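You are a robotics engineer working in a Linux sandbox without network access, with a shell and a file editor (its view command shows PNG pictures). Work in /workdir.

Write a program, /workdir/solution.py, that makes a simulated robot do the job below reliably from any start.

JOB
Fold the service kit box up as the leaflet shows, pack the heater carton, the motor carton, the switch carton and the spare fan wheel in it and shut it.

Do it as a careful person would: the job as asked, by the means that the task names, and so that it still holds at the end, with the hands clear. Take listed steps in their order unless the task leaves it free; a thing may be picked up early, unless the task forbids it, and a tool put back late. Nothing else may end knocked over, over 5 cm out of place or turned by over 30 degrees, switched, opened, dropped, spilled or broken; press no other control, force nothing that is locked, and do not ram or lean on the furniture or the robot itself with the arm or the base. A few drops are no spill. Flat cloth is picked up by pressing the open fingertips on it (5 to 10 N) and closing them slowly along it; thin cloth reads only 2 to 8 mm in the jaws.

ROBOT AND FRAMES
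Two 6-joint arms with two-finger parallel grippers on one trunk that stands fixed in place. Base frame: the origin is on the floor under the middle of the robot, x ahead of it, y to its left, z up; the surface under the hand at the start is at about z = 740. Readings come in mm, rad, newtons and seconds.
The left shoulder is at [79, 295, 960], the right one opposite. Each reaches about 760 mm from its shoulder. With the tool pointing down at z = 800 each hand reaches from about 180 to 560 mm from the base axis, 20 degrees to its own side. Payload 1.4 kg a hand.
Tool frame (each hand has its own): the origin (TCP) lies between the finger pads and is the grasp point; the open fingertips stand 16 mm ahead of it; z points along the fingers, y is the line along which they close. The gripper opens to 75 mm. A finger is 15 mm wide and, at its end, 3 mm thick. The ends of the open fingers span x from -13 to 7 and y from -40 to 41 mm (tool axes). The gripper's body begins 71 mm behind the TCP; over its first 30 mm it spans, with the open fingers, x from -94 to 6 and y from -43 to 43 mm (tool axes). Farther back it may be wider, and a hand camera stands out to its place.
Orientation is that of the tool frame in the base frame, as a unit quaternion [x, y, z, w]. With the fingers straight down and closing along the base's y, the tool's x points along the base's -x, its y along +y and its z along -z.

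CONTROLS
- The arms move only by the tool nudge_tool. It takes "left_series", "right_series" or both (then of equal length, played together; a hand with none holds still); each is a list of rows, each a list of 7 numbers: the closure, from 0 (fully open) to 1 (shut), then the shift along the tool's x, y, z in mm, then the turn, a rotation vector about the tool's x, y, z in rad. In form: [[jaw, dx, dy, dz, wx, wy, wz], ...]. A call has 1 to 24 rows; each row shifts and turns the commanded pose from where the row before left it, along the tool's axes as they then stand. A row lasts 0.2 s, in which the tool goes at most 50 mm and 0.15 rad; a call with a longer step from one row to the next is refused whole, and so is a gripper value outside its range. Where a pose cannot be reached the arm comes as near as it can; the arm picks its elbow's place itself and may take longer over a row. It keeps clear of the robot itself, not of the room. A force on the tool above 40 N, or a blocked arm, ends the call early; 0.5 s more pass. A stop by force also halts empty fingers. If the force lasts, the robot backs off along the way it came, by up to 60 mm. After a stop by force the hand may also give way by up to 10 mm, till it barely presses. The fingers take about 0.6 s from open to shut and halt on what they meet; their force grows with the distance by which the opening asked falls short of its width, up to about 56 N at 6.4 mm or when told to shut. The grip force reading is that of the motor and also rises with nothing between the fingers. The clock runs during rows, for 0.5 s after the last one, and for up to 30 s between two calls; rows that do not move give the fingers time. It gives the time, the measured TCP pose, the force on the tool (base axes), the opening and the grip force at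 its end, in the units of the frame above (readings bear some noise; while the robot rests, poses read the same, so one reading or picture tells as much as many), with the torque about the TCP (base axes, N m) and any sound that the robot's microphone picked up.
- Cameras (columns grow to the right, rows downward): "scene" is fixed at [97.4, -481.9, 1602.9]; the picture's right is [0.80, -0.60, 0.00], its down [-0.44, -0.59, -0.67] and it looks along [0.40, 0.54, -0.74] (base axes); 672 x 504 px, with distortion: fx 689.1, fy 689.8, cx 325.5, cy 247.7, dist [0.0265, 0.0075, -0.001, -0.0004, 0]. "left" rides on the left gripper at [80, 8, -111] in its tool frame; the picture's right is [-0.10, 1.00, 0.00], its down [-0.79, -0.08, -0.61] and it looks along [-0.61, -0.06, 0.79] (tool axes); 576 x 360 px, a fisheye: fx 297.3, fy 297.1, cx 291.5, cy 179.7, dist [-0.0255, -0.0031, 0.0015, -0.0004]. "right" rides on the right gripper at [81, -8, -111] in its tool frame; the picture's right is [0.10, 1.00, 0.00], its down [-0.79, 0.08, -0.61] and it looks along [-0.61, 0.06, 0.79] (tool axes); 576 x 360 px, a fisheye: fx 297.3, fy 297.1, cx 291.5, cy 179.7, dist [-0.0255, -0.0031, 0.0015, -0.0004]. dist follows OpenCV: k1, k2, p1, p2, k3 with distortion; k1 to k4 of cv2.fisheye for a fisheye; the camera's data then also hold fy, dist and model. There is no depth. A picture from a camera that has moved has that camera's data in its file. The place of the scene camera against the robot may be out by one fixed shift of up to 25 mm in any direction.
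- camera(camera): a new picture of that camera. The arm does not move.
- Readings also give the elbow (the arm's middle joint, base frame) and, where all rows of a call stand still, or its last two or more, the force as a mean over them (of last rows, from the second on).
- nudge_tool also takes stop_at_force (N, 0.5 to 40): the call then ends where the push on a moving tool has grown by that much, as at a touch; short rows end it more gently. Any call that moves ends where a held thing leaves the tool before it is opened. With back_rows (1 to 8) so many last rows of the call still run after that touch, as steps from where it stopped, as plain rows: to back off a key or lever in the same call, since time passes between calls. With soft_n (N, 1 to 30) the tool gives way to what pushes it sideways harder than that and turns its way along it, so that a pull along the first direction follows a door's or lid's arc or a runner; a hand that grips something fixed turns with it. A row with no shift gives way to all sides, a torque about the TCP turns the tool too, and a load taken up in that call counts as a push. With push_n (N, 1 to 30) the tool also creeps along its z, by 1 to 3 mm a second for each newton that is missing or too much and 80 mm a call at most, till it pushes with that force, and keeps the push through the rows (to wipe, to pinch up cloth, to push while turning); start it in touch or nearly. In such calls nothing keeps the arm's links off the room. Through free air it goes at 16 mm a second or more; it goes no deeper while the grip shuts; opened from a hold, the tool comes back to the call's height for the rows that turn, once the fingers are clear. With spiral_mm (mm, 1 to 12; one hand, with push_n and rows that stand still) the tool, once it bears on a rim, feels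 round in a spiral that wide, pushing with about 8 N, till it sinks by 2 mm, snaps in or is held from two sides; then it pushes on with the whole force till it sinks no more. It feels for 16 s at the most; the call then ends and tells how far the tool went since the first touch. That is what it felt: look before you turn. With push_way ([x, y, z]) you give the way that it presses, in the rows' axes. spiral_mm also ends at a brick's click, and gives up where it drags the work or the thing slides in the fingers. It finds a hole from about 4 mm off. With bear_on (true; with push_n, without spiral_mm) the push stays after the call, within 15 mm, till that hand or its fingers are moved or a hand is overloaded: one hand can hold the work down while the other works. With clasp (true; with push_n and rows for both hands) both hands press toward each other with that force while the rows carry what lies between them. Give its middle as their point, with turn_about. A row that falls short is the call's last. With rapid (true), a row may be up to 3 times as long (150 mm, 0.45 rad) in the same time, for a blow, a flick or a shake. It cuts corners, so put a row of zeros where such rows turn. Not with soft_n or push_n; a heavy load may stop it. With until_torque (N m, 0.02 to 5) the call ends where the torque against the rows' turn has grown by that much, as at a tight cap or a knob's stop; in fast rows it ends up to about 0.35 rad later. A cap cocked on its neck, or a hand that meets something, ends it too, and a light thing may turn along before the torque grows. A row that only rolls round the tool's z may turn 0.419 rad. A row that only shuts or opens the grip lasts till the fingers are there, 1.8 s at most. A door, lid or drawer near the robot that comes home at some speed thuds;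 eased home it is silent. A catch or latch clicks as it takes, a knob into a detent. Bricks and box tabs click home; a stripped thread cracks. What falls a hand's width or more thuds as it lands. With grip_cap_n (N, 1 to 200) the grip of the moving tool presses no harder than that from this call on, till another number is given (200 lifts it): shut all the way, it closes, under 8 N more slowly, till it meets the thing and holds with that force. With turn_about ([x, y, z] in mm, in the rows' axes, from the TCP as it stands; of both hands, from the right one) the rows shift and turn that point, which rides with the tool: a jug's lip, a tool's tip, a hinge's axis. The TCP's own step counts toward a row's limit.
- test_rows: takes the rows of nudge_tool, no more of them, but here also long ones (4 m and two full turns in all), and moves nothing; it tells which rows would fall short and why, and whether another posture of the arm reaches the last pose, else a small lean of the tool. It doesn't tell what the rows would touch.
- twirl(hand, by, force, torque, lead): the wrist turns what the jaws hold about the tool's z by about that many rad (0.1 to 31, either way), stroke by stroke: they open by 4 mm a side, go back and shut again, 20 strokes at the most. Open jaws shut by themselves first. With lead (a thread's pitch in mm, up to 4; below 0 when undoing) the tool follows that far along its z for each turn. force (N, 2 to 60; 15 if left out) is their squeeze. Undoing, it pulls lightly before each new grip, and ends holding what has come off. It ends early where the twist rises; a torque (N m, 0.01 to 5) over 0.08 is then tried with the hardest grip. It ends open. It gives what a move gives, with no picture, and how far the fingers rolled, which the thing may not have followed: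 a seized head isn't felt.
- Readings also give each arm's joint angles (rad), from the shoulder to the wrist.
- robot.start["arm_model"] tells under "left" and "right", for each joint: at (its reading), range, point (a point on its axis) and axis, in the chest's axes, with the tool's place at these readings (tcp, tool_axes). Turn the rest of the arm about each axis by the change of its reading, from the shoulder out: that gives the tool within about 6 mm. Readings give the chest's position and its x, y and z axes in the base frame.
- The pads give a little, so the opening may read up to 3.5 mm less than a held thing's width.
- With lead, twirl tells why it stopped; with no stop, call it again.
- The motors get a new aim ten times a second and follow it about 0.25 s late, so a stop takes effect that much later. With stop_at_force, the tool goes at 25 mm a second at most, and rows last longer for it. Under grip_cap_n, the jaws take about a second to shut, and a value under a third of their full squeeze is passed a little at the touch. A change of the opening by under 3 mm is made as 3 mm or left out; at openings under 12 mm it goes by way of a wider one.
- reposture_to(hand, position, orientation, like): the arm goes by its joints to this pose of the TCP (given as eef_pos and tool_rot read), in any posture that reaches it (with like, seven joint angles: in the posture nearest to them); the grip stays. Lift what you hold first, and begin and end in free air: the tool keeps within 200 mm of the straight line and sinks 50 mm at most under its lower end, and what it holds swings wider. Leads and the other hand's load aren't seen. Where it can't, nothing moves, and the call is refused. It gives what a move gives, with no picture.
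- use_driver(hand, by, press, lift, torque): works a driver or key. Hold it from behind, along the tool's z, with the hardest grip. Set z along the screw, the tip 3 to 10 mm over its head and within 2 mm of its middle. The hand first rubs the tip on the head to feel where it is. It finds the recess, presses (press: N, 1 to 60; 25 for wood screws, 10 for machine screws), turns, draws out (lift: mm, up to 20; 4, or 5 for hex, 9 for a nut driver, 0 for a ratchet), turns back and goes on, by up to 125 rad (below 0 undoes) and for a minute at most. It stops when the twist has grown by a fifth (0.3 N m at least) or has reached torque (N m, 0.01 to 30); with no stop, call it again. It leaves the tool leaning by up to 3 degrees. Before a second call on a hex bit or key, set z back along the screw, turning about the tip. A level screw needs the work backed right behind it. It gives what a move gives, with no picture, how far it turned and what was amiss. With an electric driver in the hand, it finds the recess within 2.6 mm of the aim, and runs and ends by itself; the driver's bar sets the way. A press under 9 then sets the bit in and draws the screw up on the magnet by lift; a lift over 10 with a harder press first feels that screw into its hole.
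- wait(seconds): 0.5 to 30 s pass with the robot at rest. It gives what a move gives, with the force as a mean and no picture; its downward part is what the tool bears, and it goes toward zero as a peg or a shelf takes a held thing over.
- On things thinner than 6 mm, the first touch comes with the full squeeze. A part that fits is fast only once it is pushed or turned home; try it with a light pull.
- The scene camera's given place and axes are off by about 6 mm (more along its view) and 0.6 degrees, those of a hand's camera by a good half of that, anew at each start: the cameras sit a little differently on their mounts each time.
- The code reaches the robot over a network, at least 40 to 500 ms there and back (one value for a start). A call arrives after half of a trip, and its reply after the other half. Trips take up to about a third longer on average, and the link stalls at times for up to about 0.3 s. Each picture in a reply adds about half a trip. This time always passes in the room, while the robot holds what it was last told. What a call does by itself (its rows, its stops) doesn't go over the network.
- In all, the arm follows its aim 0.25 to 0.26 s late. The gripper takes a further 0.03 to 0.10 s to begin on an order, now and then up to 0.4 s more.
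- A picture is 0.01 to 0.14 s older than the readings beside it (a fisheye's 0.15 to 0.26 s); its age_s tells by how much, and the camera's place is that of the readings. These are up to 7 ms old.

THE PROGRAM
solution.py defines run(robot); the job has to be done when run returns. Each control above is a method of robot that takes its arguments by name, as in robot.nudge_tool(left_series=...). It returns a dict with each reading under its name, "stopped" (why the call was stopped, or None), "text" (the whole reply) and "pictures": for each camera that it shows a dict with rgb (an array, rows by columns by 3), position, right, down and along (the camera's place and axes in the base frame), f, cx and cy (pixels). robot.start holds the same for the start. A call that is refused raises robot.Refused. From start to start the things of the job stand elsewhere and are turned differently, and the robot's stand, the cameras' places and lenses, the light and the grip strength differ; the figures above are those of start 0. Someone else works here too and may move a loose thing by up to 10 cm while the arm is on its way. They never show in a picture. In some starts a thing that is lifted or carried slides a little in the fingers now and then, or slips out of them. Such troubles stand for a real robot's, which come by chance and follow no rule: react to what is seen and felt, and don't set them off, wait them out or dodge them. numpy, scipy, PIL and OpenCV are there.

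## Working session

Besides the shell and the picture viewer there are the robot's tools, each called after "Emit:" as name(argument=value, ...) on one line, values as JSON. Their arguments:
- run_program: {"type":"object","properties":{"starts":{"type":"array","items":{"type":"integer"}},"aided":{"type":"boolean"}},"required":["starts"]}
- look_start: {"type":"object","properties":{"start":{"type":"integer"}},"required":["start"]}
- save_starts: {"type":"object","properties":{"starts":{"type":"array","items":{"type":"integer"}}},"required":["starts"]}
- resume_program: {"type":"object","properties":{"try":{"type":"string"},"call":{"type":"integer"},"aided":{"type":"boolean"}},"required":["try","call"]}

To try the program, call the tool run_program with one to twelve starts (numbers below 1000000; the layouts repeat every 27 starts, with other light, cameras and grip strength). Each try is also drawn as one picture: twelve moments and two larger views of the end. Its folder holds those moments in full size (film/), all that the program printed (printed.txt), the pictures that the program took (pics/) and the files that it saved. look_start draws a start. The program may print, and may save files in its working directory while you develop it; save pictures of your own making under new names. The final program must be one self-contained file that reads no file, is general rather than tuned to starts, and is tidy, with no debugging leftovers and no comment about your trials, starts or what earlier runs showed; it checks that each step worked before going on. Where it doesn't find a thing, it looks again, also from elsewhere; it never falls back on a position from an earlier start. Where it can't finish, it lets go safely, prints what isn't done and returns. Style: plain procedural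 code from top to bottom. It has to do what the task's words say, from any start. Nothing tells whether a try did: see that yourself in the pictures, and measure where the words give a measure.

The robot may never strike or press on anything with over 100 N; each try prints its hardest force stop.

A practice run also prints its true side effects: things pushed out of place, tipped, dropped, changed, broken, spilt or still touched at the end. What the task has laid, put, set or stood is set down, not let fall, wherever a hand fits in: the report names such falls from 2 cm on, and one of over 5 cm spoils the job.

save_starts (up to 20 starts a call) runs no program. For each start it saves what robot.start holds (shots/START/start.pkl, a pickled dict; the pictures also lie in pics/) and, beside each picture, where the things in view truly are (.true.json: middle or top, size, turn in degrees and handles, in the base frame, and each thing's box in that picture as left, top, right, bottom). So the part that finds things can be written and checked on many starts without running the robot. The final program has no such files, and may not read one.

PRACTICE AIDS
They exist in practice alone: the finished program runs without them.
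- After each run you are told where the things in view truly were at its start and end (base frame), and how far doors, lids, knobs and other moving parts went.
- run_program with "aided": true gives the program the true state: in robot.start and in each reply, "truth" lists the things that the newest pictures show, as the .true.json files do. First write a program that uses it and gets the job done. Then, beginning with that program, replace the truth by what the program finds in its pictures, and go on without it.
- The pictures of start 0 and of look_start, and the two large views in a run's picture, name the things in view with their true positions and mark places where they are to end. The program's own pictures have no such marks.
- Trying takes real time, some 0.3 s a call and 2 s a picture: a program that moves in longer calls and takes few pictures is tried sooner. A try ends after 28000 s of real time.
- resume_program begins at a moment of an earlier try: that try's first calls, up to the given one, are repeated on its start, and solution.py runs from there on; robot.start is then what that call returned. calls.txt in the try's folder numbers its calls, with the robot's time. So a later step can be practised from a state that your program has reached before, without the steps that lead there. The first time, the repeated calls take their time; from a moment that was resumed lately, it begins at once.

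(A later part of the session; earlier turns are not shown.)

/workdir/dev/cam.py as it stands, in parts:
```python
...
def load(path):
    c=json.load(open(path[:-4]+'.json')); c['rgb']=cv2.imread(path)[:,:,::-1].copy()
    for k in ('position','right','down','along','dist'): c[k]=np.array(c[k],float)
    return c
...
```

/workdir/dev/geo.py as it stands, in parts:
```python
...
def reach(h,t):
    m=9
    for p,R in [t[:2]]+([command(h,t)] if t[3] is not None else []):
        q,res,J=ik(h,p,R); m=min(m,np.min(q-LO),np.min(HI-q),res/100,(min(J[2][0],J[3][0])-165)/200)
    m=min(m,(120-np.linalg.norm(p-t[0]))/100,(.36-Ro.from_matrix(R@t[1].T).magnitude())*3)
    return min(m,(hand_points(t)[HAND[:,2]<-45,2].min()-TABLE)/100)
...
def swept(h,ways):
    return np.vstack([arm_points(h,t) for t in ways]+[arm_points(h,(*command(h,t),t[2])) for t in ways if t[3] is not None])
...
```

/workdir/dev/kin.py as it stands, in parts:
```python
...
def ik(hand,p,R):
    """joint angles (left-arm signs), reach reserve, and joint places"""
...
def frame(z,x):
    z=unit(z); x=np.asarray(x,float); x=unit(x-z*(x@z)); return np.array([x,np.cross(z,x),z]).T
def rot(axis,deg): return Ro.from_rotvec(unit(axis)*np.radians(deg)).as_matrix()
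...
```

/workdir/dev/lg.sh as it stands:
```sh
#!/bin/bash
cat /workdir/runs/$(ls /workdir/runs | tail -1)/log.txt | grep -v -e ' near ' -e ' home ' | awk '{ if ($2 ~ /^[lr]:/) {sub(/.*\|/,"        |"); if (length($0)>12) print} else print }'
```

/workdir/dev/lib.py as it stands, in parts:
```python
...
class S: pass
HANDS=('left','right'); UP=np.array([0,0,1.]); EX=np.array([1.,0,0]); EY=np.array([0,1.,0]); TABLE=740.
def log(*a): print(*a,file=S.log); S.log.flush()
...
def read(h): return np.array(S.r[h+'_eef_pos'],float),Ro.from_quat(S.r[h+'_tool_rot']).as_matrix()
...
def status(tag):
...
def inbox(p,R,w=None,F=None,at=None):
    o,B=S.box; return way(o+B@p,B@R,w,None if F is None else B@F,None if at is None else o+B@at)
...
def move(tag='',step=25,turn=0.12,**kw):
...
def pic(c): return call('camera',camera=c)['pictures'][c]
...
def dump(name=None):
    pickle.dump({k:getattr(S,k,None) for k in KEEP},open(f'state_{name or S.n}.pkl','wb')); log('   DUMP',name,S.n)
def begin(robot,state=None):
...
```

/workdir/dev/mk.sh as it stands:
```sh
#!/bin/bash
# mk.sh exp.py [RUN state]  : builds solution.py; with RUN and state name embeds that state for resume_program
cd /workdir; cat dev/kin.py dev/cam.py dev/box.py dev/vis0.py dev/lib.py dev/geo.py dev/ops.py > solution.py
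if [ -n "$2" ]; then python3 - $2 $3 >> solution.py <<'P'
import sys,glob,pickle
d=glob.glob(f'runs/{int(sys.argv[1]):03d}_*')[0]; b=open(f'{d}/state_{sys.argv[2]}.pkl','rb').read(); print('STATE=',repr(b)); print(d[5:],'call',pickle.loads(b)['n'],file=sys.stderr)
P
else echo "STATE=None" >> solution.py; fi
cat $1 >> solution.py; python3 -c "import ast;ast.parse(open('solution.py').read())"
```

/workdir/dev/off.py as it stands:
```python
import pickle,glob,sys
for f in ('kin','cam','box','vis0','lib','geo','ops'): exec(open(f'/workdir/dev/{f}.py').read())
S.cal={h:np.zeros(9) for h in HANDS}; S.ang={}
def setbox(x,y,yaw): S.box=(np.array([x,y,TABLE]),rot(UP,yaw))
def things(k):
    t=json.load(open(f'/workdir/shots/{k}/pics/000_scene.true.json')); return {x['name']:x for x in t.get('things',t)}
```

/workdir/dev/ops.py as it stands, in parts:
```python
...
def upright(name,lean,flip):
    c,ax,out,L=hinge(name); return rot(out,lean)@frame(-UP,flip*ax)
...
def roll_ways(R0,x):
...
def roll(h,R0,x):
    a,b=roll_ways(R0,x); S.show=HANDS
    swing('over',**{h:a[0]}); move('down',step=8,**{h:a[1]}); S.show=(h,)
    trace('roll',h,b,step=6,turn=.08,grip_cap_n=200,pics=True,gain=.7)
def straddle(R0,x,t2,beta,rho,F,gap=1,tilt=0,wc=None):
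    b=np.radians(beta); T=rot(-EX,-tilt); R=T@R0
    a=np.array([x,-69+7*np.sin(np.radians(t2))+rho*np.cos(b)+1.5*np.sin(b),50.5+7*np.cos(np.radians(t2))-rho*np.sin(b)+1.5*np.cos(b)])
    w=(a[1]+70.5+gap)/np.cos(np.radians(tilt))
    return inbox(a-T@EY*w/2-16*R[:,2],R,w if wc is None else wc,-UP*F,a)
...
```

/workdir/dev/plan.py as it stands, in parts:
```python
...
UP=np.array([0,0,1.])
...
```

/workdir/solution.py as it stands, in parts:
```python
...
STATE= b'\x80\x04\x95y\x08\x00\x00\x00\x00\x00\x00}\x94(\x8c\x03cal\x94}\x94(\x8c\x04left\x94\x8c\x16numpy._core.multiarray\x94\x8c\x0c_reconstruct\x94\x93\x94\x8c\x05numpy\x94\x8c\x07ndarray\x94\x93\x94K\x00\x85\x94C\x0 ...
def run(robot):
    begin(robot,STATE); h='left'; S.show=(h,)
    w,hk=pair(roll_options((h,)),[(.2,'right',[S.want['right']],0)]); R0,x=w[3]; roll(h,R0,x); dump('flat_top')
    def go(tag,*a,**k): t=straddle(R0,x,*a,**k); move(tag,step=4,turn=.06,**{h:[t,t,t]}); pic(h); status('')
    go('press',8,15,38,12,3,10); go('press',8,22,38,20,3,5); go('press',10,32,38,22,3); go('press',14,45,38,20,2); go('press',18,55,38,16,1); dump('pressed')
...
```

View /workdir/v/leaf.png

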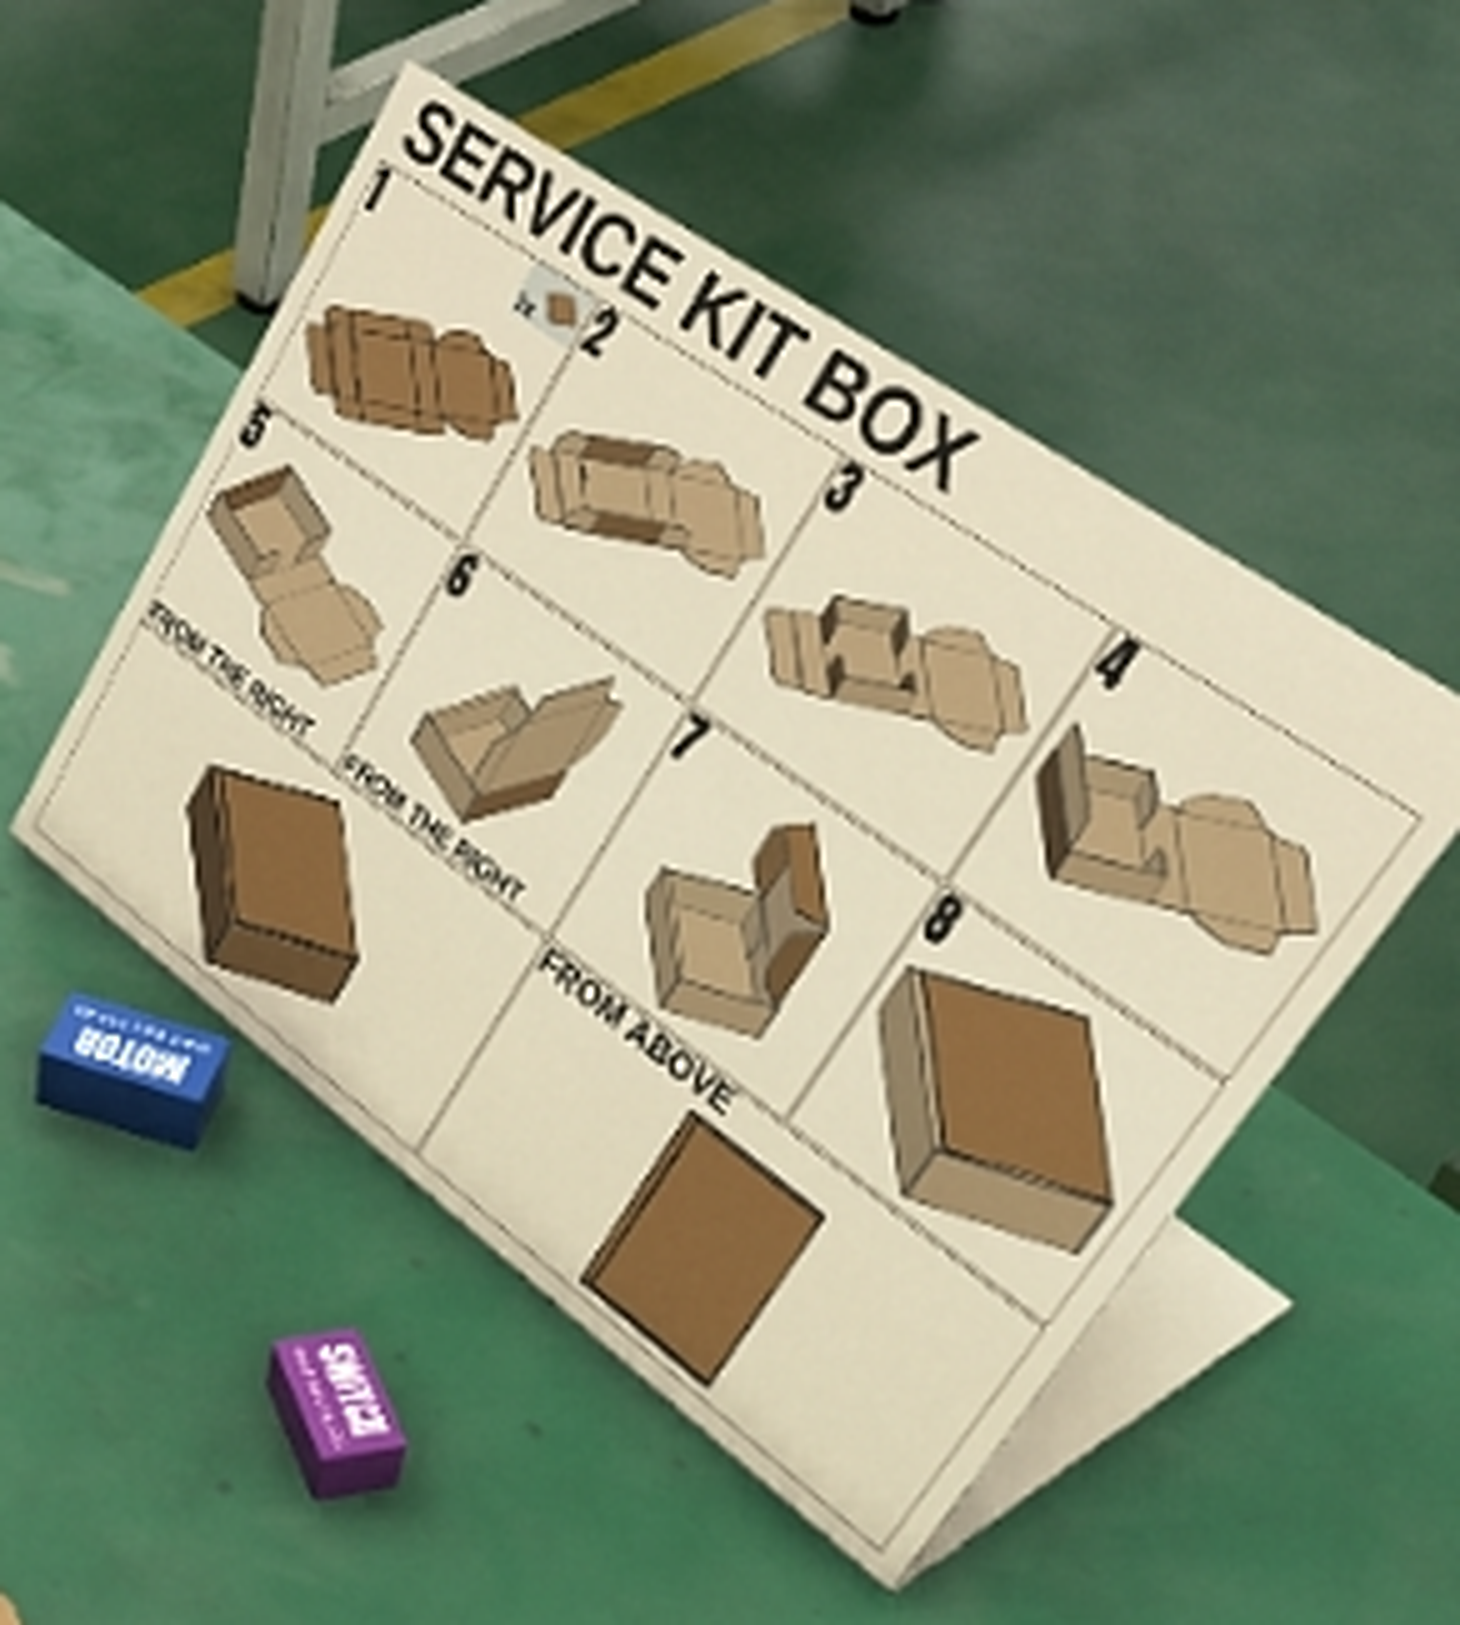

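View /workdir/start0/pics/000_scene.png

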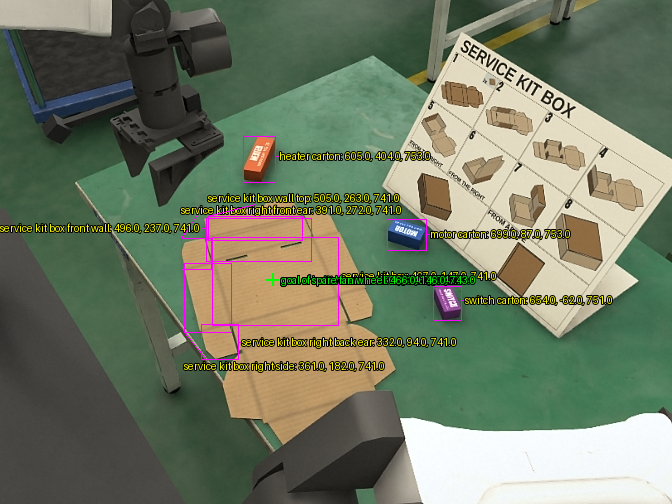

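```bash
cd /workdir; dev/lg.sh | grep -v -e ' over ' -e ' up ' -e ' down ' -e ' hold ' -e pair -e '| err' | cut -c1-170; ls runs/042*/ runs/042*/pics | head -60; cat shots/5/pics/000_scene.true.json | head -c 5000
```

```text
#261 roll l:[0,-162,9] e[0,-3,0] F[0,-1,0] o0 g0 |  
#263 roll l:[0,-141,39] e[0,-4,-3] F[-3,-2,-3] o0 g0 |  iwl=45 wt=8 fwl=10
#265 roll l:[-1,-115,58] e[0,-4,-2] F[0,-3,-1] o0 g0 |  iwl=57 wt=12 fwl=26
#267 roll l:[1,-89,68] e[1,-2,-2] F[3,-5,1] o0 g0 |  fwl=48 rs=80
#269 roll l:[1,-73,69] e[2,-2,0] F[2,-2,3] o14 g0 |  iwl=54 wt=10 fwl=66 rs=78 lfe=84 rfe=83 ls=80
#271 roll l:[0,-69,57] e[2,-1,2] F[3,-2,4] o46 g1 |  iwl=60 wt=12 fwl=75 lfe=86 rfe=85
#273 roll l:[0,-53,57] e[2,4,3] F[3,-2,3] o40 g0 |  iwl=61 fwl=88 lfe=89 rs=77 rfe=89 ls=79
#275 roll l:[0,-50,55] e[2,6,6] F[-2,-1,3] o40 g0 |  iwl=69 fwl=91 lfe=93 rfe=92
   DUMP flat_top 276
#277 press l:[0,-54,44] e[0,-2,-1] F[2,-1,9] o43 g1 |  wt=10 iwl=89 lfe=91 rfe=91 rs=79 ls=79
#279 press l:[-1,-56,38] e[-1,-3,-5] F[0,1,16] o41 g1 |  wt=12 iwl=101 rs=81 ls=81
#281 press l:[0,-55,33] e[0,-1,-5] F[0,0,17] o38 g1 |  iwl=106 wt=17 rs=82 ls=82
#283 press l:[-1,-56,28] e[-1,0,-4] F[1,2,15] o33 g10 |  iwl=112 wt=20 fwl=89 lfe=90 rfe=90 rs=84 ls=84
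        |  iwl=114
#285 press l:[-1,-58,24] e[-1,0,-3] F[1,0,12] o28 g8 |  iwl=115 wt=28 rs=85 ls=85
   DUMP pressed 286
#287 squeeze l:[-1,-66,21] e[-1,-5,-1] F[3,-3,15] o10 g45 |  iwl=125 wt=51 fwl=91 rs=87 ls=87
        |  wt=52
#289 ease l:[-1,-64,2] e[-1,-3,-21] F[0,0,6] o18 g1 |  iwl=122 wt=48
#291 squeeze l:[-1,-67,2] e[-1,-6,-21] F[-1,0,6] o8 g60 |  iwl=123 wt=56
#293 ease l:[-1,-68,2] e[-1,-7,-21] F[-1,1,7] o16 g0 |  iwl=121 wt=56
#295 squeeze l:[-1,-67,2] e[-1,-6,-21] F[0,1,6] o8 g60 | 407 28 741 y-169 t0 iwl=122 wt=57
#297 ease l:[-1,-68,2] e[-1,-7,-20] F[1,-1,5] o16 g0 |  iwl=120 wt=56
runs/042_start5/:
calls.txt
film
film.png
log.txt
pics
printed.txt
solution.py
state_flat_top.pkl
state_pressed.pkl

runs/042_start5/pics:
311_left.json
311_left.png
315_left.json
315_left.png
317_left.json
317_left.png
319_left.json
319_left.png
321_left.json
321_left.png
323_left.json
323_left.png
325_left.json
325_left.png
327_left.json
327_left.png
329_left.json
329_left.png
331_left.json
331_left.png
333_left.json
333_left.png
335_left.json
335_left.png
337_left.json
337_left.png
340_left.json
340_left.png
342_left.json
342_left.png
344_left.json
344_left.png
346_left.json
346_left.png
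348_left.json
348_left.png
350_left.json
350_left.png
352_left.json
352_left.png
354_left.json
354_left.png
{"time_s": 0.0, "things": [{"name": "service kit box", "centre": [423.0, 6.0, 741.0], "size": [173.0, 138.0, 3.0], "yaw": 172.0, "tilt": 0, "foot_top_z": [740.0, 743.0], "box": [171, 238, 267, 338]}, {"name": "heater carton", "centre": [442.0, 275.0, 753.0], "size": [100.0, 34.0, 26.0], "yaw": 2.0, "tilt": 0, "foot_top_z": [740.0, 766.0]}, {"name": "service kit box inside", "top": [422.0, 4.0, 743.0], "size": [146.0, 101.0], "yaw": 172.0}, {"name": "motor carton", "centre": [692.0, 149.0, 753.0], "size": [58.0, 32.0, 26.0], "yaw": -20.0, "tilt": 0, "foot_top_z": [740.0, 766.0], "box": [262, 153, 294, 179]}, {"name": "switch carton", "centre": [465.0, -357.0, 751.0], "size": [48.0, 28.0, 22.0], "yaw": -180.0, "tilt": 0, "foot_top_z": [740.0, 762.0], "box": [339, 404, 375, 441]}, {"name": "spare fan wheel", "centre": [513.0, -282.0, 748.0], "size": [42.0, 42.0, 16.0], "yaw": -163.0, "tilt": 0, "foot_top_z": [740.0, 756.0], "box": [334, 353, 362, 384]}, {"name": "service kit box right side", "centre": [312.0, 20.0, 741.0], "moves": "turns", "axis": [0.13, 0.99, 0.0], "pivot": [337.0, 17.0, 741.0], "now": 0.0, "shut_open": [90.0, 0.0], "box": [123, 289, 178, 350]}, {"name": "service kit box right front ear", "centre": [325.0, 114.0, 741.0], "handles": [[332.0, 136.0, 741.0]], "moves": "turns", "axis": [0.99, -0.13, 0.0], "pivot": [320.0, 85.0, 741.0], "now": -0.0, "shut_open": [90.0, 0.0], "box": [116, 273, 128, 291]}, {"name": "service kit box right lid wing", "centre": [299.0, -165.0, 741.0], "handles": [[283.0, -174.0, 741.0]], "moves": "turns", "axis": [0.13, 0.99, 0.0], "pivot": [318.0, -165.0, 741.0], "now": 0.0, "shut_open": [90.0, 0.0], "box": [183, 362, 225, 427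]}, {"name": "service kit box right back ear", "centre": [300.0, -72.0, 741.0], "handles": [[302.0, -94.0, 741.0]], "moves": "turns", "axis": [-0.99, 0.13, 0.0], "pivot": [303.0, -45.0, 741.0], "now": 0.0, "shut_open": [90.0, 0.0], "box": [152, 336, 189, 374]}, {"name": "service kit box lid", "centre": [399.0, -175.0, 741.0], "moves": "turns", "axis": [-0.99, 0.13, 0.0], "pivot": [407.0, -112.0, 741.0], "now": -0.0, "shut_open": [90.0, 0.0], "box": [192, 312, 317, 425]}, {"name": "service kit box back wall", "centre": [410.0, -87.0, 741.0], "moves": "turns", "axis": [-0.99, 0.13, 0.0], "pivot": [414.0, -63.0, 741.0], "now": -0.0, "shut_open": [90.0, 0.0], "box": [179, 290, 281, 360]}, {"name": "service kit box front wall", "centre": [435.0, 99.0, 741.0], "moves": "turns", "axis": [0.99, -0.13, 0.0], "pivot": [432.0, 74.0, 741.0], "now": -0.0, "shut_open": [90.0, 0.0], "box": [203, 220, 233, 249]}, {"name": "service kit box wall top", "centre": [439.0, 126.0, 741.0], "moves": "turns", "axis": [0.99, -0.13, 0.0], "pivot": [438.0, 123.0, 741.0], "now": -0.0, "shut_open": [90.0, 0.0], "box": [202, 219, 220, 229]}, {"name": "service kit box lid flap", "centre": [388.0, -258.0, 741.0], "handles": [[386.0, -271.0, 741.0]], "moves": "turns", "axis": [-0.99, 0.13, 0.0], "pivot": [390.0, -238.0, 741.0], "now": 0.0, "shut_open": [90.0, 0.0], "box": [230, 372, 321, 441]}, {"name": "service kit box inner wall", "centre": [442.0, 153.0, 741.0], "handles": [[444.0, 169.0, 741.0]], "moves": "turns", "axis": [0.99, -0.13, 0.0], "pivot": [439.0, 129.0, 741.0], "now": -0.0, "shut_open": [90.0, 0.0], "box": [192, 203, 219, 226]}]}
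```

```bash
cd /workdir; cat dev/sheet.py; python3 dev/sheet.py 42 3 0.9 left 8:17; cat runs/042*/printed.txt | head -20
```

```text
import sys,glob,cv2,numpy as np,os
# sheet.py run cols scale [pattern or indices...]
d=sorted(glob.glob(f'/workdir/runs/{int(sys.argv[1]):03d}_*'))[0]; cols=int(sys.argv[2]); sc=float(sys.argv[3])
fs=[f for f in sorted(glob.glob(d+'/pics/*.png'),key=lambda f:int(os.path.basename(f).split('_')[0])) if not os.path.basename(f).startswith('000')]
if len(sys.argv)>4:
    a=sys.argv[4]
    if a=='film': fs=sorted(glob.glob(d+'/film/*.png')); a=sys.argv[5] if len(sys.argv)>5 else ':'
    if a in('left','right','scene'): fs=[f for f in fs if a in os.path.basename(f)]; a=sys.argv[5] if len(sys.argv)>5 else ':'
    fs=eval(f'fs[{a}]') if ':' in a else [fs[int(i)] for i in a.split(',')]
ims=[]
for f in fs:
    im=cv2.imread(f); im=cv2.resize(im,None,fx=sc,fy=sc,interpolation=cv2.INTER_AREA if sc<1 else cv2.INTER_CUBIC)
    im=(255*(im/255.)**0.75).astype(np.uint8)
    cv2.putText(im,os.path.basename(f)[:-4],(5,16),0,0.55,(0,255,255),2); ims.append(im)
h=max(i.shape[0] for i in ims); w=max(i.shape[1] for i in ims)
W=np.zeros((h*((len(ims)+cols-1)//cols),w*cols,3),np.uint8)
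for k,i in enumerate(ims): W[h*(k//cols):h*(k//cols)+i.shape[0],w*(k%cols):w*(k%cols)+i.shape[1]]=i
cv2.imwrite('/workdir/v/s.png',W); print(len(fs),W.shape)
9 (972, 1554, 3)
```

View /workdir/v/s.png

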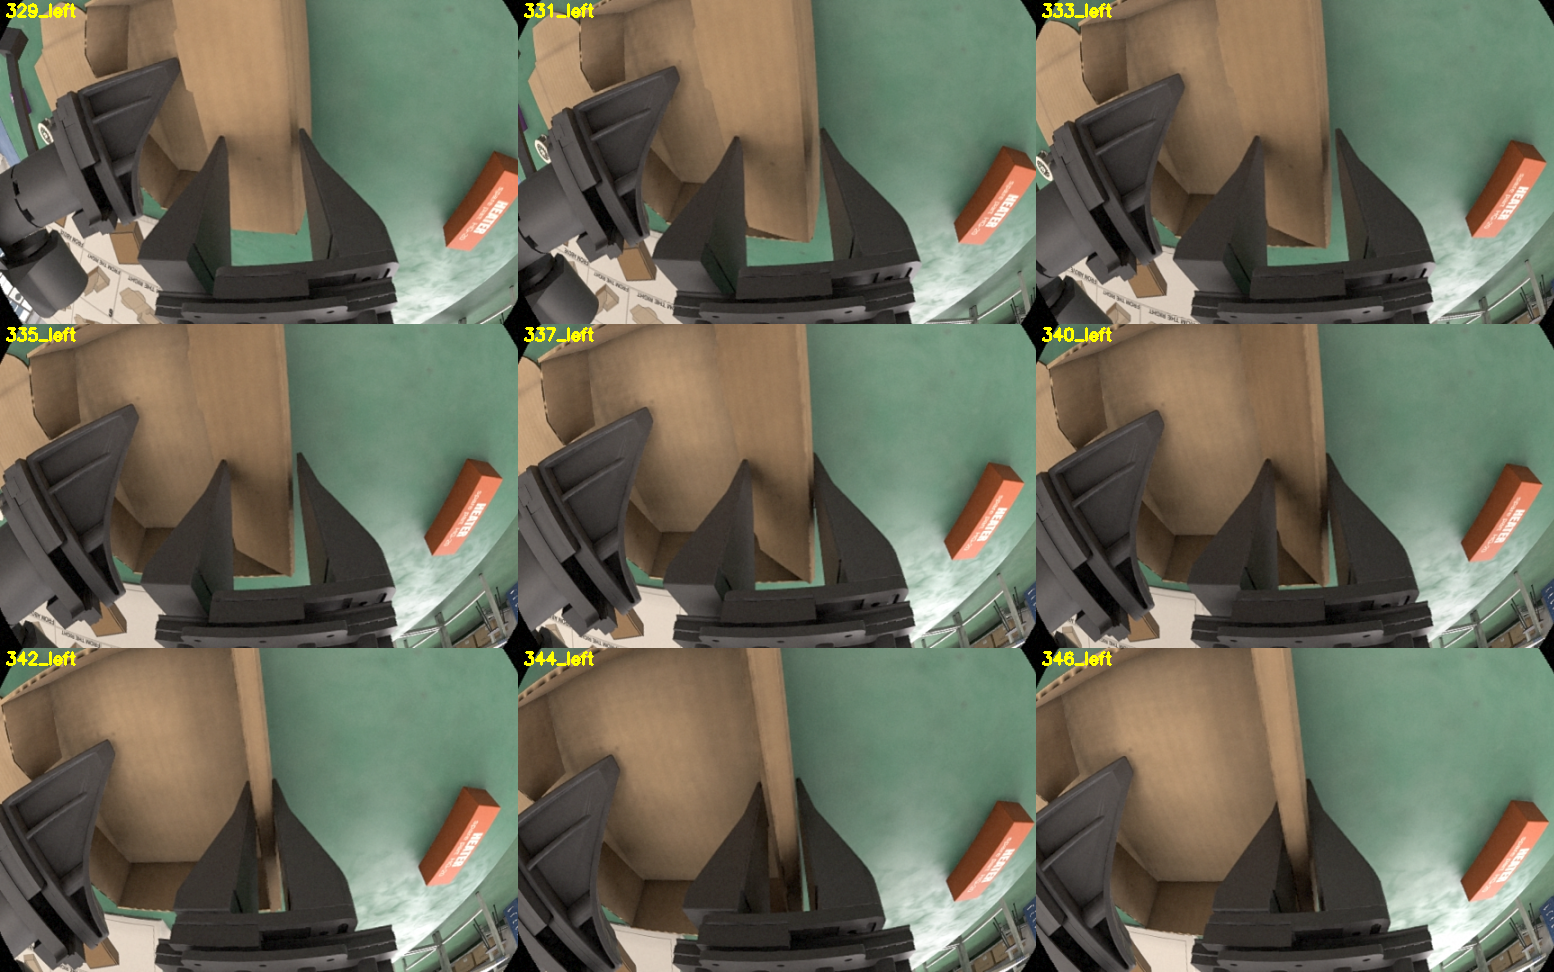

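```bash
cd /workdir; cat > dev/t6.py <<'E'
exec(open('/workdir/dev/off.py').read())
for k,v in pickle.load(open('/workdir/runs/042_start5/state_pressed.pkl','rb')).items(): setattr(S,k,v)
S.log=sys.stdout; o,B=S.box; print(o,np.degrees(np.arctan2(B[1,0],B[0,0])), S.ang)
print(np.round(B.T@S.want['left'][1],2), np.round(B.T@(S.want['right'][0]-o)))
def heel(x,sx,lam,z,w,F=0):
    R=rot(EY,-sx*lam+1e-9)@frame(-UP,EX*sx); a=np.array([x,-65.5,z]); c=a+R@[-90,0,-87]
    return inbox(a-16*R[:,2],R,w,-UP*F,c),c
for h in HANDS:
  for sx in (1,-1):
    for lam in (20,25,30,35):
        t,c=heel(58*sx,sx,lam,15,10,30); print(h,sx,lam,np.round(c),round(reach(h,t),2),np.round(ik(h,*t[:2])[0],2),round(ik(h,*t[:2])[1]))
E
python3 dev/t6.py
```

```text
[410.   28.8 740. ] -169.0 {'sideR': 81.4, 'sideL': 80.5, 'fearR': 78.1, 'fearL': 81.5, 'bearR': 79.3, 'bearL': 78.1, 'front': -0.0, 'top': 0.2, 'inner': 27.3, 'back': 0.0, 'wingR': 0.2, 'flap': 0.0, 'wingL': 0.5, 'lid': -0.0}
[[ 1.  0.  0.]
 [-0. -1.  0.]
 [ 0.  0. -1.]] [29. 37. 17.]
left 1 20 [-56. -66.  66.] 0.43 [ 0.48  0.95  1.4   1.06 -0.21  0.64] 84
left 1 25 [-60. -66.  56.] 0.36 [ 0.46  1.04  1.29  1.17 -0.26  0.6 ] 69
left 1 30 [-63. -66.  45.] 0.25 [ 0.44  1.13  1.16  1.29 -0.3   0.57] 54
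left 1 35 [-66. -66.  35.] 0.12 [ 0.43  1.22  1.02  1.41 -0.34  0.53] 39
left -1 20 [ 56. -66.  66.] -0.33 [ 0.64  0.64  2.01  0.24  0.25 -2.34] 190
left -1 25 [ 60. -66.  56.] -0.32 [ 0.66  0.64  2.08  0.12  0.32 -2.34] 203
left -1 30 [ 63. -66.  45.] -0.32 [ 0.69  0.65  2.14 -0.    0.4  -2.33] 215
left -1 35 [ 66. -66.  35.] -0.32 [ 0.72  0.68  2.19 -0.13  0.47 -2.33] 226
right 1 20 [-56. -66.  66.] -0.4 [-0.81  1.53  0.24  1.66  0.2  -0.59] -40
right 1 25 [-60. -66.  56.] -0.56 [-0.8   1.55  0.24  1.72  0.24 -0.56] -56
right 1 30 [-63. -66.  45.] -0.72 [-0.78  1.58  0.24  1.77  0.28 -0.53] -72
right 1 35 [-66. -66.  35.] -0.87 [-0.77  1.6   0.24  1.83  0.32 -0.49] -87
right -1 20 [ 56. -66.  66.] -0.41 [-0.92  1.    1.31  0.57 -0.23  2.44] 72
right -1 25 [ 60. -66.  56.] -0.41 [-0.94  0.97  1.42  0.42 -0.29  2.44] 87
right -1 30 [ 63. -66.  45.] -0.41 [-0.96  0.95  1.51  0.28 -0.35  2.45] 101
right -1 35 [ 66. -66.  35.] -0.42 [-0.97  0.95  1.59  0.14 -0.42  2.46] 113
```

```bash
cd /workdir
cat > dev/e1.py <<'E'
def heel(x,sx,lam,z,w,F=0):
    R=rot(EY,-sx*lam+1e-9)@frame(-UP,EX*sx); a=np.array([x,-65.5,z]); c=a+R@[-90,0,-87]
    return inbox(a-16*R[:,2],R,w,-UP*F,c)
def run(robot):
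    begin(robot,STATE); h='left'; S.show=(h,)
    R0=frame(-UP,EX)
    def go(tag,t,**k): move(tag,step=5,turn=.06,**{h:[t,t,t]},**k); pic(h); status('')
    go('squeeze',straddle(R0,0,25,68,38,6,wc=0))
    go('ease',heel(0,1,0,18,14)); dump('rolled')
    log(cKDTree(swept(h,[heel(58,1,27,18,12)])).query(swept('right',[S.want['right']]))[0].min())
    go('slide',heel(30,1,12,22,14)); go('slide',heel(58,1,27,26,14)); dump('lean')
    go('pinch',heel(58,1,27,22,0),grip_cap_n=8)
    for F in (8,16,24,30,35): go('heel%d'%F,heel(58,1,27,17,0,F))
    go('off',heel(58,1,27,22,0,0)); go('open',heel(58,1,27,24,40,0))
E
dev/mk.sh dev/e1.py 42 pressed
```

```text
042_start5 call 286
```

Emit:
resume_program(try="042_start5", call=286, aided=true)

```text
start 5: the program crashed; ended at 626 s after 15 calls; force stops 1, the hardest at 54 N; side effects: svc box is still touched; svc box front is still touched; svc box inner is still touched; svc box right back ear is still touched; svc box left side is still touched; picture: runs/043_start5/film.png
truly, at the start (base frame, mm): service kit box middle [423.0, 6.0, 741.0], turned 172.0 degrees; heater carton middle [442.0, 275.0, 753.0], turned 2.0 degrees; service kit box inside top [422.0, 4.0, 743.0], turned 172.0 degrees; motor carton middle [692.0, 149.0, 753.0], turned -20.0 degrees; switch carton middle [465.0, -357.0, 751.0], turned -180.0 degrees; spare fan wheel middle [513.0, -282.0, 748.0], turned -163.0 degrees; service kit box right side middle [312.0, 20.0, 741.0], turned to 0.0 degrees (shut 90.0, open 0.0); service kit box right front ear middle [325.0, 114.0, 741.0], turned to -0.0 degrees (shut 90.0, open 0.0); service kit box right lid wing middle [299.0, -165.0, 741.0], turned to 0.0 degrees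 (shut 90.0, open 0.0); service kit box right back ear middle [300.0, -72.0, 741.0], turned to 0.0 degrees (shut 90.0, open 0.0); service kit box lid middle [399.0, -175.0, 741.0], turned to -0.0 degrees (shut 90.0, open 0.0); service kit box back wall middle [410.0, -87.0, 741.0], turned to -0.0 degrees (shut 90.0, open 0.0); service kit box front wall middle [435.0, 99.0, 741.0], turned to -0.0 degrees (shut 90.0, open 0.0); service kit box wall top middle [439.0, 126.0, 741.0], turned to -0.0 degrees (shut 90.0, open 0.0); service kit box lid flap middle [388.0, -258.0, 741.0], turned to 0.0 degrees (shut 90.0, open 0.0); service kit box inner wall middle [442.0, 153.0, 741.0], turned to -0.0 degrees (shut 90.0, open 0.0)
truly, at the end (base frame, mm): service kit box middle [401.0, 31.0, 742.0], turned -166.0 degrees; heater carton middle [442.0, 275.0, 753.0], turned 2.0 degrees; service kit box inside top [402.0, 29.0, 743.0], turned -166.0 degrees; motor carton middle [692.0, 149.0, 753.0], turned -20.0 degrees; switch carton middle [465.0, -357.0, 751.0], turned -180.0 degrees; spare fan wheel middle [513.0, -282.0, 748.0], turned -163.0 degrees; service kit box inner wall middle [386.0, 91.0, 770.0], turned to 119.4 degrees (shut 90.0, open 0.0); service kit box front wall middle [385.0, 98.0, 766.0], turned to 90.5 degrees (shut 90.0, open 0.0); service kit box wall top middle [386.0, 94.0, 792.0], turned to 58.7 degrees (shut 90.0, open 0.0); service kit box right back ear middle [360.0, -53.0, 767.0], turned to 78.4 degrees (shut 90.0, open 0.0); service kit box right front ear middle [329.0, 80.0, 767.0], turned to 90.0 degrees (shut 90.0, open 0.0); service kit box back wall middle [424.0, -60.0, 742.0], turned to 0.0 degrees (shut 90.0, open 0.0); service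 kit box right side middle [317.0, 9.0, 766.0], turned to 87.9 degrees (shut 90.0, open 0.0); service kit box left back ear middle [478.0, -24.0, 767.0], turned to 78.1 degrees (shut 90.0, open 0.0); service kit box left side middle [486.0, 52.0, 766.0], turned to 87.9 degrees (shut 90.0, open 0.0); service kit box lid middle [446.0, -146.0, 742.0], turned to -0.1 degrees (shut 90.0, open 0.0)
truly, parts that move: service kit box right side turns from 90 (shut) to 0 (open) degrees: 0 at the start, 0 to 87.9 on the way, 87.9 at the end; service kit box right front ear turns from 90 (shut) to 0 (open) degrees: -0 at the start, -0 to 92.3 on the way, 90 at the end; service kit box right lid wing turns from 90 (shut) to 0 (open) degrees: 0 at the start, 0 to 0.2 on the way, 0.2 at the end; service kit box right back ear turns from 90 (shut) to 0 (open) degrees: 0 at the start, 0 to 79.3 on the way, 78.4 at the end; service kit box lid turns from 90 (shut) to 0 (open) degrees: -0 at the start, -0.1 to -0 on the way, -0.1 at the end; service kit box back wall turns from 90 (shut) to 0 (open) degrees: -0 at the start, -0 to -0 on the way, 0 at the end; service kit box front wall turns from 90 (shut) to 0 (open) degrees: -0 at the start, -0 to 90.9 on the way, 90.5 at the end; service kit box wall top turns from 90 (shut) to 0 (open) degrees: -0 at the start, -0 to 58.7 on the way, 58.7 at the end
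Traceback (most recent call last):
  File "solution.py", line 553, in run
    for F in (8,16,24,30,35): go('heel%d'%F,heel(58,1,27,17,0,F))
                              ~~^^^^^^^^^^^^^^^^^^^^^^^^^^^^^^^^^
  File "solution.py", line 547, in go
    def go(tag,t,**k): move(tag,step=5,turn=.06,**{h:[t,t,t]},**k); pic(h); status('')
                       ~~~~^^^^^^^^^^^^^^^^^^^^^^^^^^^^^^^^^^^^^^^
  File "solution.py", line 226, in move
    status(tag); dump(); raise RuntimeError('stopped')
                         ^^^^^^^^^^^^^^^^^^^^^^^^^^^^^
RuntimeError: stopped
```

```bash
cd /workdir; dev/lg.sh | cut -c1-170
```

```text
#287 squeeze l:[-1,-66,23] e[-1,-5,1] F[-2,2,5] o8 g57 | 408 28 741 y-169 t0 iwl=124 wt=55 fwl=91 rs=87 ls=87
#289 ease l:[-2,-64,22] e[-2,1,4] F[-2,1,1] o13 g6 |  iwl=122 wt=49
   DUMP rolled 290
43.77065678572996
#291 slide l:[3,-63,23] e[-26,2,1] F[-2,0,1] o12 g4 | 407 28 741 y-169 t0 wt=50
#293 slide l:[21,-64,23] e[-35,1,-2] F[-4,-2,2] o12 g5 | 403 29 741 y-166 t0 wt=50
   DUMP lean 294
#295 pinch l:[22,-66,22] e[-34,-1,1] F[-4,-2,3] o8 g42 |  wt=57
#297 heel8 l:[22,-66,21] e[-34,-1,5] F[-7,0,12] o8 g43 |  wt=58
#299 heel16 l:[25,-67,20] e[-32,-2,3] F[-9,1,19] o8 g43 |  iwl=121
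#301 heel24 l:[24,-67,18] e[-33,-3,2] F[-6,3,2] o10 g5 | 401 31 742 y-166 t0 iwl=119 wt=59 rbe=78 STOP stopped in row 6 (left hand): the force on the tool passed its limi
   DUMP None 301
```

```bash
cd /workdir; python3 dev/sheet.py 43 3 0.8 film 6:12; cp v/s.png v/s1.png; python3 dev/sheet.py 43 3 0.9 left -3: ; tail -5 runs/043*/calls.txt | cut -c1-600
```

```text
6 (640, 1536, 3)
3 (324, 1554, 3)
297 621.8 s nudge_tool
298 621.9 s camera
299 623.9 s nudge_tool
300 624.0 s camera
301 625.7 s nudge_tool
```

View /workdir/v/s1.png

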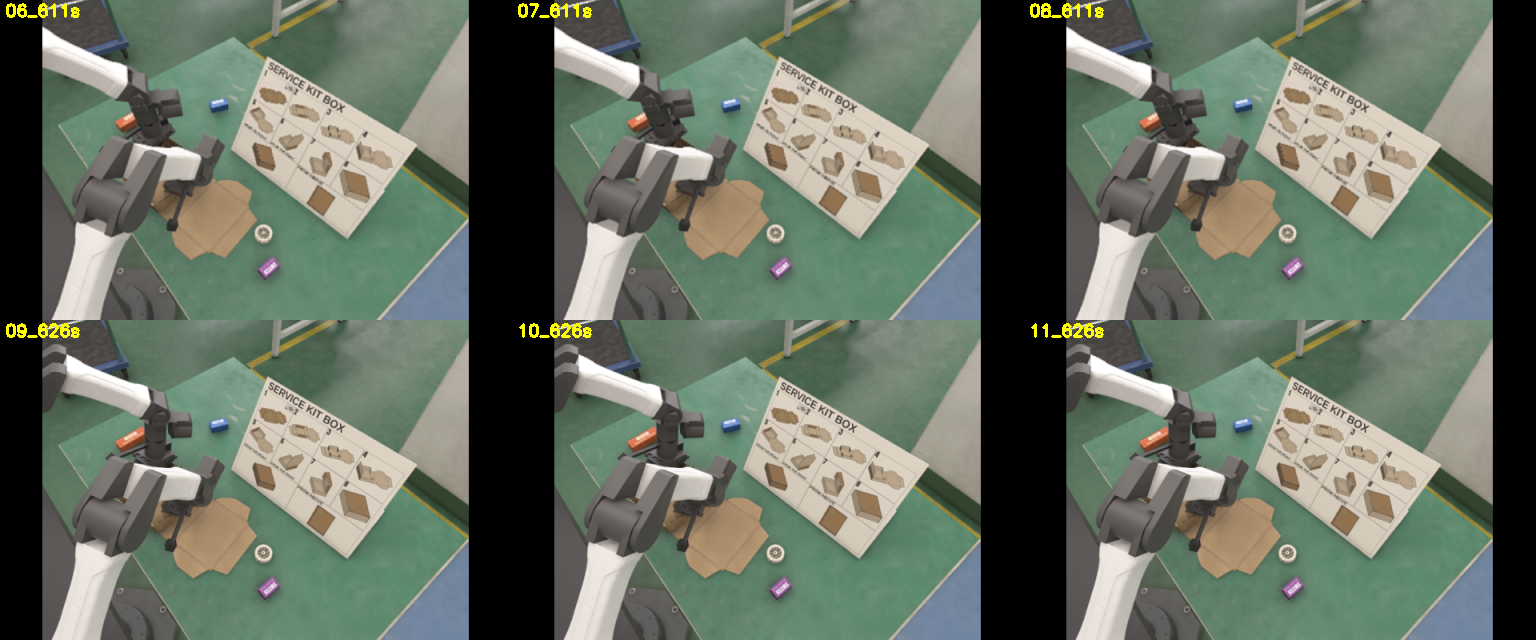

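View /workdir/v/s.png

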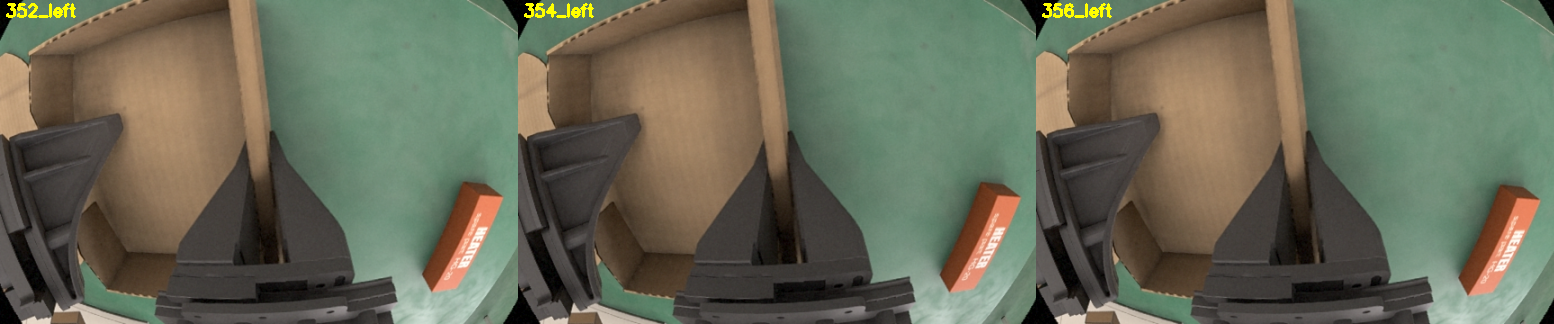

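```bash
cd /workdir; cat > dev/e1.py <<'E'
def heel(x,sx,lam,z,w,F=0):
    R=rot(EY,-sx*lam+1e-9)@frame(-UP,EX*sx); a=np.array([x,-65.,z]); c=a+R@[-90,0,-87]
    return inbox(a-16*R[:,2],R,w,-UP*F,c)
def run(robot):
    begin(robot,STATE); h='left'; S.show=(h,); x=58
    R0=upright('inner',16,-1); a,b=roll_ways(R0,x)
    log([round(reach(h,t),2) for t in a+b],cKDTree(swept(h,b)).query(swept('right',[S.want['right']]))[0].min())
    roll(h,R0,x); dump('flat_top')
    def go(tag,t,**k): move(tag,step=4,turn=.06,**{h:[t,t,t]},**k); pic(h); status('')
    for a in ((8,15,38,12,3,10),(8,22,38,20,3,5),(10,32,38,22,3),(14,45,38,20,2),(18,55,38,16,1)): go('press',straddle(R0,x,*a))
    dump('pressed')
    go('squeeze',straddle(R0,x,25,68,38,6,wc=0))
    go('ease',heel(x,1,16,22,13)); go('lean',heel(x,1,27,22,13)); dump('lean')
    for F in (8,16,22,28,33): go('heel%d'%F,heel(x,1,27,17,13,F))
    go('squeeze',heel(x,1,27,17,0,30))
    go('off',heel(x,1,27,22,0,0)); go('open',heel(x,1,27,24,40,0))
E
dev/mk.sh dev/e1.py 40 nudged
```

```text
040_start5 call 258
```

Emit:
resume_program(try="040_start5", call=258, aided=true)

```text
start 5: the program crashed; ended at 607 s after 23 calls; force stops 0; side effects: svc box front is still touched; svc box inner is still touched; picture: runs/044_start5/film.png
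truly, at the start (base frame, mm): service kit box middle [423.0, 6.0, 741.0], turned 172.0 degrees; heater carton middle [442.0, 275.0, 753.0], turned 2.0 degrees; service kit box inside top [422.0, 4.0, 743.0], turned 172.0 degrees; motor carton middle [692.0, 149.0, 753.0], turned -20.0 degrees; switch carton middle [465.0, -357.0, 751.0], turned -180.0 degrees; spare fan wheel middle [513.0, -282.0, 748.0], turned -163.0 degrees; service kit box right side middle [312.0, 20.0, 741.0], turned to 0.0 degrees (shut 90.0, open 0.0); service kit box right front ear middle [325.0, 114.0, 741.0], turned to -0.0 degrees (shut 90.0, open 0.0); service kit box right lid wing middle [299.0, -165.0, 741.0], turned to 0.0 degrees (shut 90.0, open 0.0); service kit box right back ear middle [300.0, -72.0, 741.0], turned to 0.0 degrees (shut 90.0, open 0.0); service kit box lid middle [399.0, -175.0, 741.0], turned to -0.0 degrees (shut 90.0, open 0.0); service kit box back wall middle [410.0, -87.0, 741.0], turned to -0.0 degrees (shut 90.0, open 0.0); service kit box front wall middle [435.0, 99.0, 741.0], turned to -0.0 degrees (shut 90.0, open 0.0); service kit box wall top middle [439.0, 126.0, 741.0], turned to -0.0 degrees (shut 90.0, open 0.0); service kit box lid flap middle [388.0, -258.0, 741.0], turned to 0.0 degrees (shut 90.0, open 0.0); service kit box inner wall middle [442.0, 153.0, 741.0], turned to -0.0 degrees (shut 90.0, open 0.0)
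truly, at the end (base frame, mm): service kit box middle [406.0, 25.0, 742.0], turned -169.0 degrees; heater carton middle [446.0, 262.0, 753.0], turned 4.0 degrees; motor carton middle [692.0, 149.0, 753.0], turned -20.0 degrees; switch carton middle [465.0, -357.0, 751.0], turned -180.0 degrees; spare fan wheel middle [513.0, -282.0, 748.0], turned -163.0 degrees; service kit box right front ear middle [333.0, 78.0, 771.0], turned to 89.5 degrees (shut 90.0, open 0.0); service kit box inner wall middle [396.0, 72.0, 784.0], turned to 110.3 degrees (shut 90.0, open 0.0); service kit box right back ear middle [358.0, -57.0, 769.0], turned to 79.2 degrees (shut 90.0, open 0.0); service kit box wall top middle [392.0, 92.0, 795.0], turned to 17.6 degrees (shut 90.0, open 0.0); service kit box front wall middle [392.0, 93.0, 768.0], turned to 89.3 degrees (shut 90.0, open 0.0); service kit box back wall middle [424.0, -66.0, 741.0], turned to 0.6 degrees (shut 90.0, open 0.0); service kit box right side middle [318.0, 7.0, 767.0], turned to 83.4 degrees (shut 90.0, open 0.0); service kit box left back ear middle [481.0, -32.0, 769.0], turned to 78.1 degrees (shut 90.0, open 0.0); service kit box left front ear middle [451.0, 102.0, 771.0], turned to 89.5 degrees (shut 90.0, open 0.0); service kit box left side middle [493.0, 43.0, 767.0], turned to 83.4 degrees (shut 90.0, open 0.0); service kit box lid middle [442.0, -153.0, 741.0], turned to -0.0 degrees (shut 90.0, open 0.0)
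truly, parts that move: service kit box right side turns from 90 (shut) to 0 (open) degrees: 0 at the start, 0 to 83.4 on the way, 83.4 at the end; service kit box right front ear turns from 90 (shut) to 0 (open) degrees: -0 at the start, -0 to 97.5 on the way, 89.5 at the end; service kit box right lid wing turns from 90 (shut) to 0 (open) degrees: 0 at the start, 0 to 0.2 on the way, 0.2 at the end; service kit box right back ear turns from 90 (shut) to 0 (open) degrees: 0 at the start, 0 to 79.3 on the way, 79.2 at the end; service kit box lid turns from 90 (shut) to 0 (open) degrees: -0 at the start, -0 to -0 on the way, -0 at the end; service kit box back wall turns from 90 (shut) to 0 (open) degrees: -0 at the start, -0 to 0.8 on the way, 0.6 at the end; service kit box front wall turns from 90 (shut) to 0 (open) degrees: -0 at the start, -0 to 91.9 on the way, 89.3 at the end; service kit box wall top turns from 90 (shut) to 0 (open) degrees: -0 at the start, -0 to 17.7 on the way, 17.6 at the end
Traceback (most recent call last):
  File "solution.py", line 550, in run
    for a in ((8,15,38,12,3,10),(8,22,38,20,3,5),(10,32,38,22,3),(14,45,38,20,2),(18,55,38,16,1)): go('press',straddle(R0,x,*a))
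                                                                                                   ~~^^^^^^^^^^^^^^^^^^^^^^^^^^^
  File "solution.py", line 549, in go
    def go(tag,t,**k): move(tag,step=4,turn=.06,**{h:[t,t,t]},**k); pic(h); status('')
                       ~~~~^^^^^^^^^^^^^^^^^^^^^^^^^^^^^^^^^^^^^^^
  File "solution.py", line 226, in move
    status(tag); dump(); raise RuntimeError('stopped')
                         ^^^^^^^^^^^^^^^^^^^^^^^^^^^^^
RuntimeError: stopped
```

```bash
cd /workdir; dev/lg.sh | grep -v '| err' | cut -c1-170
```

```text
[np.float64(0.7), np.float64(0.1), np.float64(0.1), np.float64(0.45), np.float64(0.63), np.float64(0.68), np.float64(0.71), np.float64(0.69), np.float64(0.83), np.float64
#259 over l:[58,-180,68] e[0,-1,2] F[1,0,1] o0 g0 r:[29,29,2] e[0,2,-4] F[0,1,19] o0 g46 | 408 28 741 y-169 t0 
#260 down l:[59,-180,11] e[1,-1,5] F[0,0,2] o0 g0 r:[29,29,2] e[0,2,-4] F[-1,1,18] o0 g46 |  
#261 roll l:[55,-164,10] e[-2,-3,3] F[-1,-1,2] o0 g0 |  
#263 roll l:[58,-140,37] e[-1,-3,-1] F[4,-2,-1] o0 g0 |  iwl=44 wt=7 fwl=10
#265 roll l:[57,-116,57] e[-2,-3,-2] F[-5,-4,-2] o0 g0 |  iwl=56 wt=12 fwl=27
#267 roll l:[60,-92,68] e[0,-2,-2] F[-5,-3,-1] o0 g0 |  rfe=79 rs=80 fwl=49
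        |  iwl=56 wt=11 fwl=50
#269 roll l:[60,-74,69] e[1,-2,0] F[3,-3,4] o14 g0 |  iwl=52 rfe=84 wt=10 rs=78 fwl=69 ls=79 lfe=84
#271 roll l:[59,-68,59] e[1,0,3] F[1,-1,4] o46 g1 |  rfe=87 wt=11 iwl=56 fwl=80 lfe=87
#273 roll l:[59,-53,59] e[2,4,4] F[2,-2,3] o37 g0 |  rfe=92 iwl=58 wt=12 fwl=91 lfe=92
#275 roll l:[58,-53,56] e[2,3,7] F[3,-4,5] o40 g0 |  rfe=98 wt=13 iwl=68 fwl=92 lfe=98 ls=79
   DUMP flat_top 276
#277 press l:[58,-55,51] e[0,-3,5] F[1,-2,12] o43 g0 |  wt=12 iwl=80 rs=79 lfe=98
#279 press l:[58,-57,47] e[0,-4,5] F[1,-1,20] o43 g1 |  rfe=96 iwl=90 rs=80 lfe=96 ls=81
        |  wt=11
#281 press l:[60,-49,35] e[2,4,-4] F[-2,1,0] o38 g3 | 405 25 742 y-168 t1 rfe=90 iwl=110 wt=18 fwl=89 bwl=1 rs=83 lfe=90 ls=83 STOP stopped in row 5 (left hand): the held
   DUMP None 281
```

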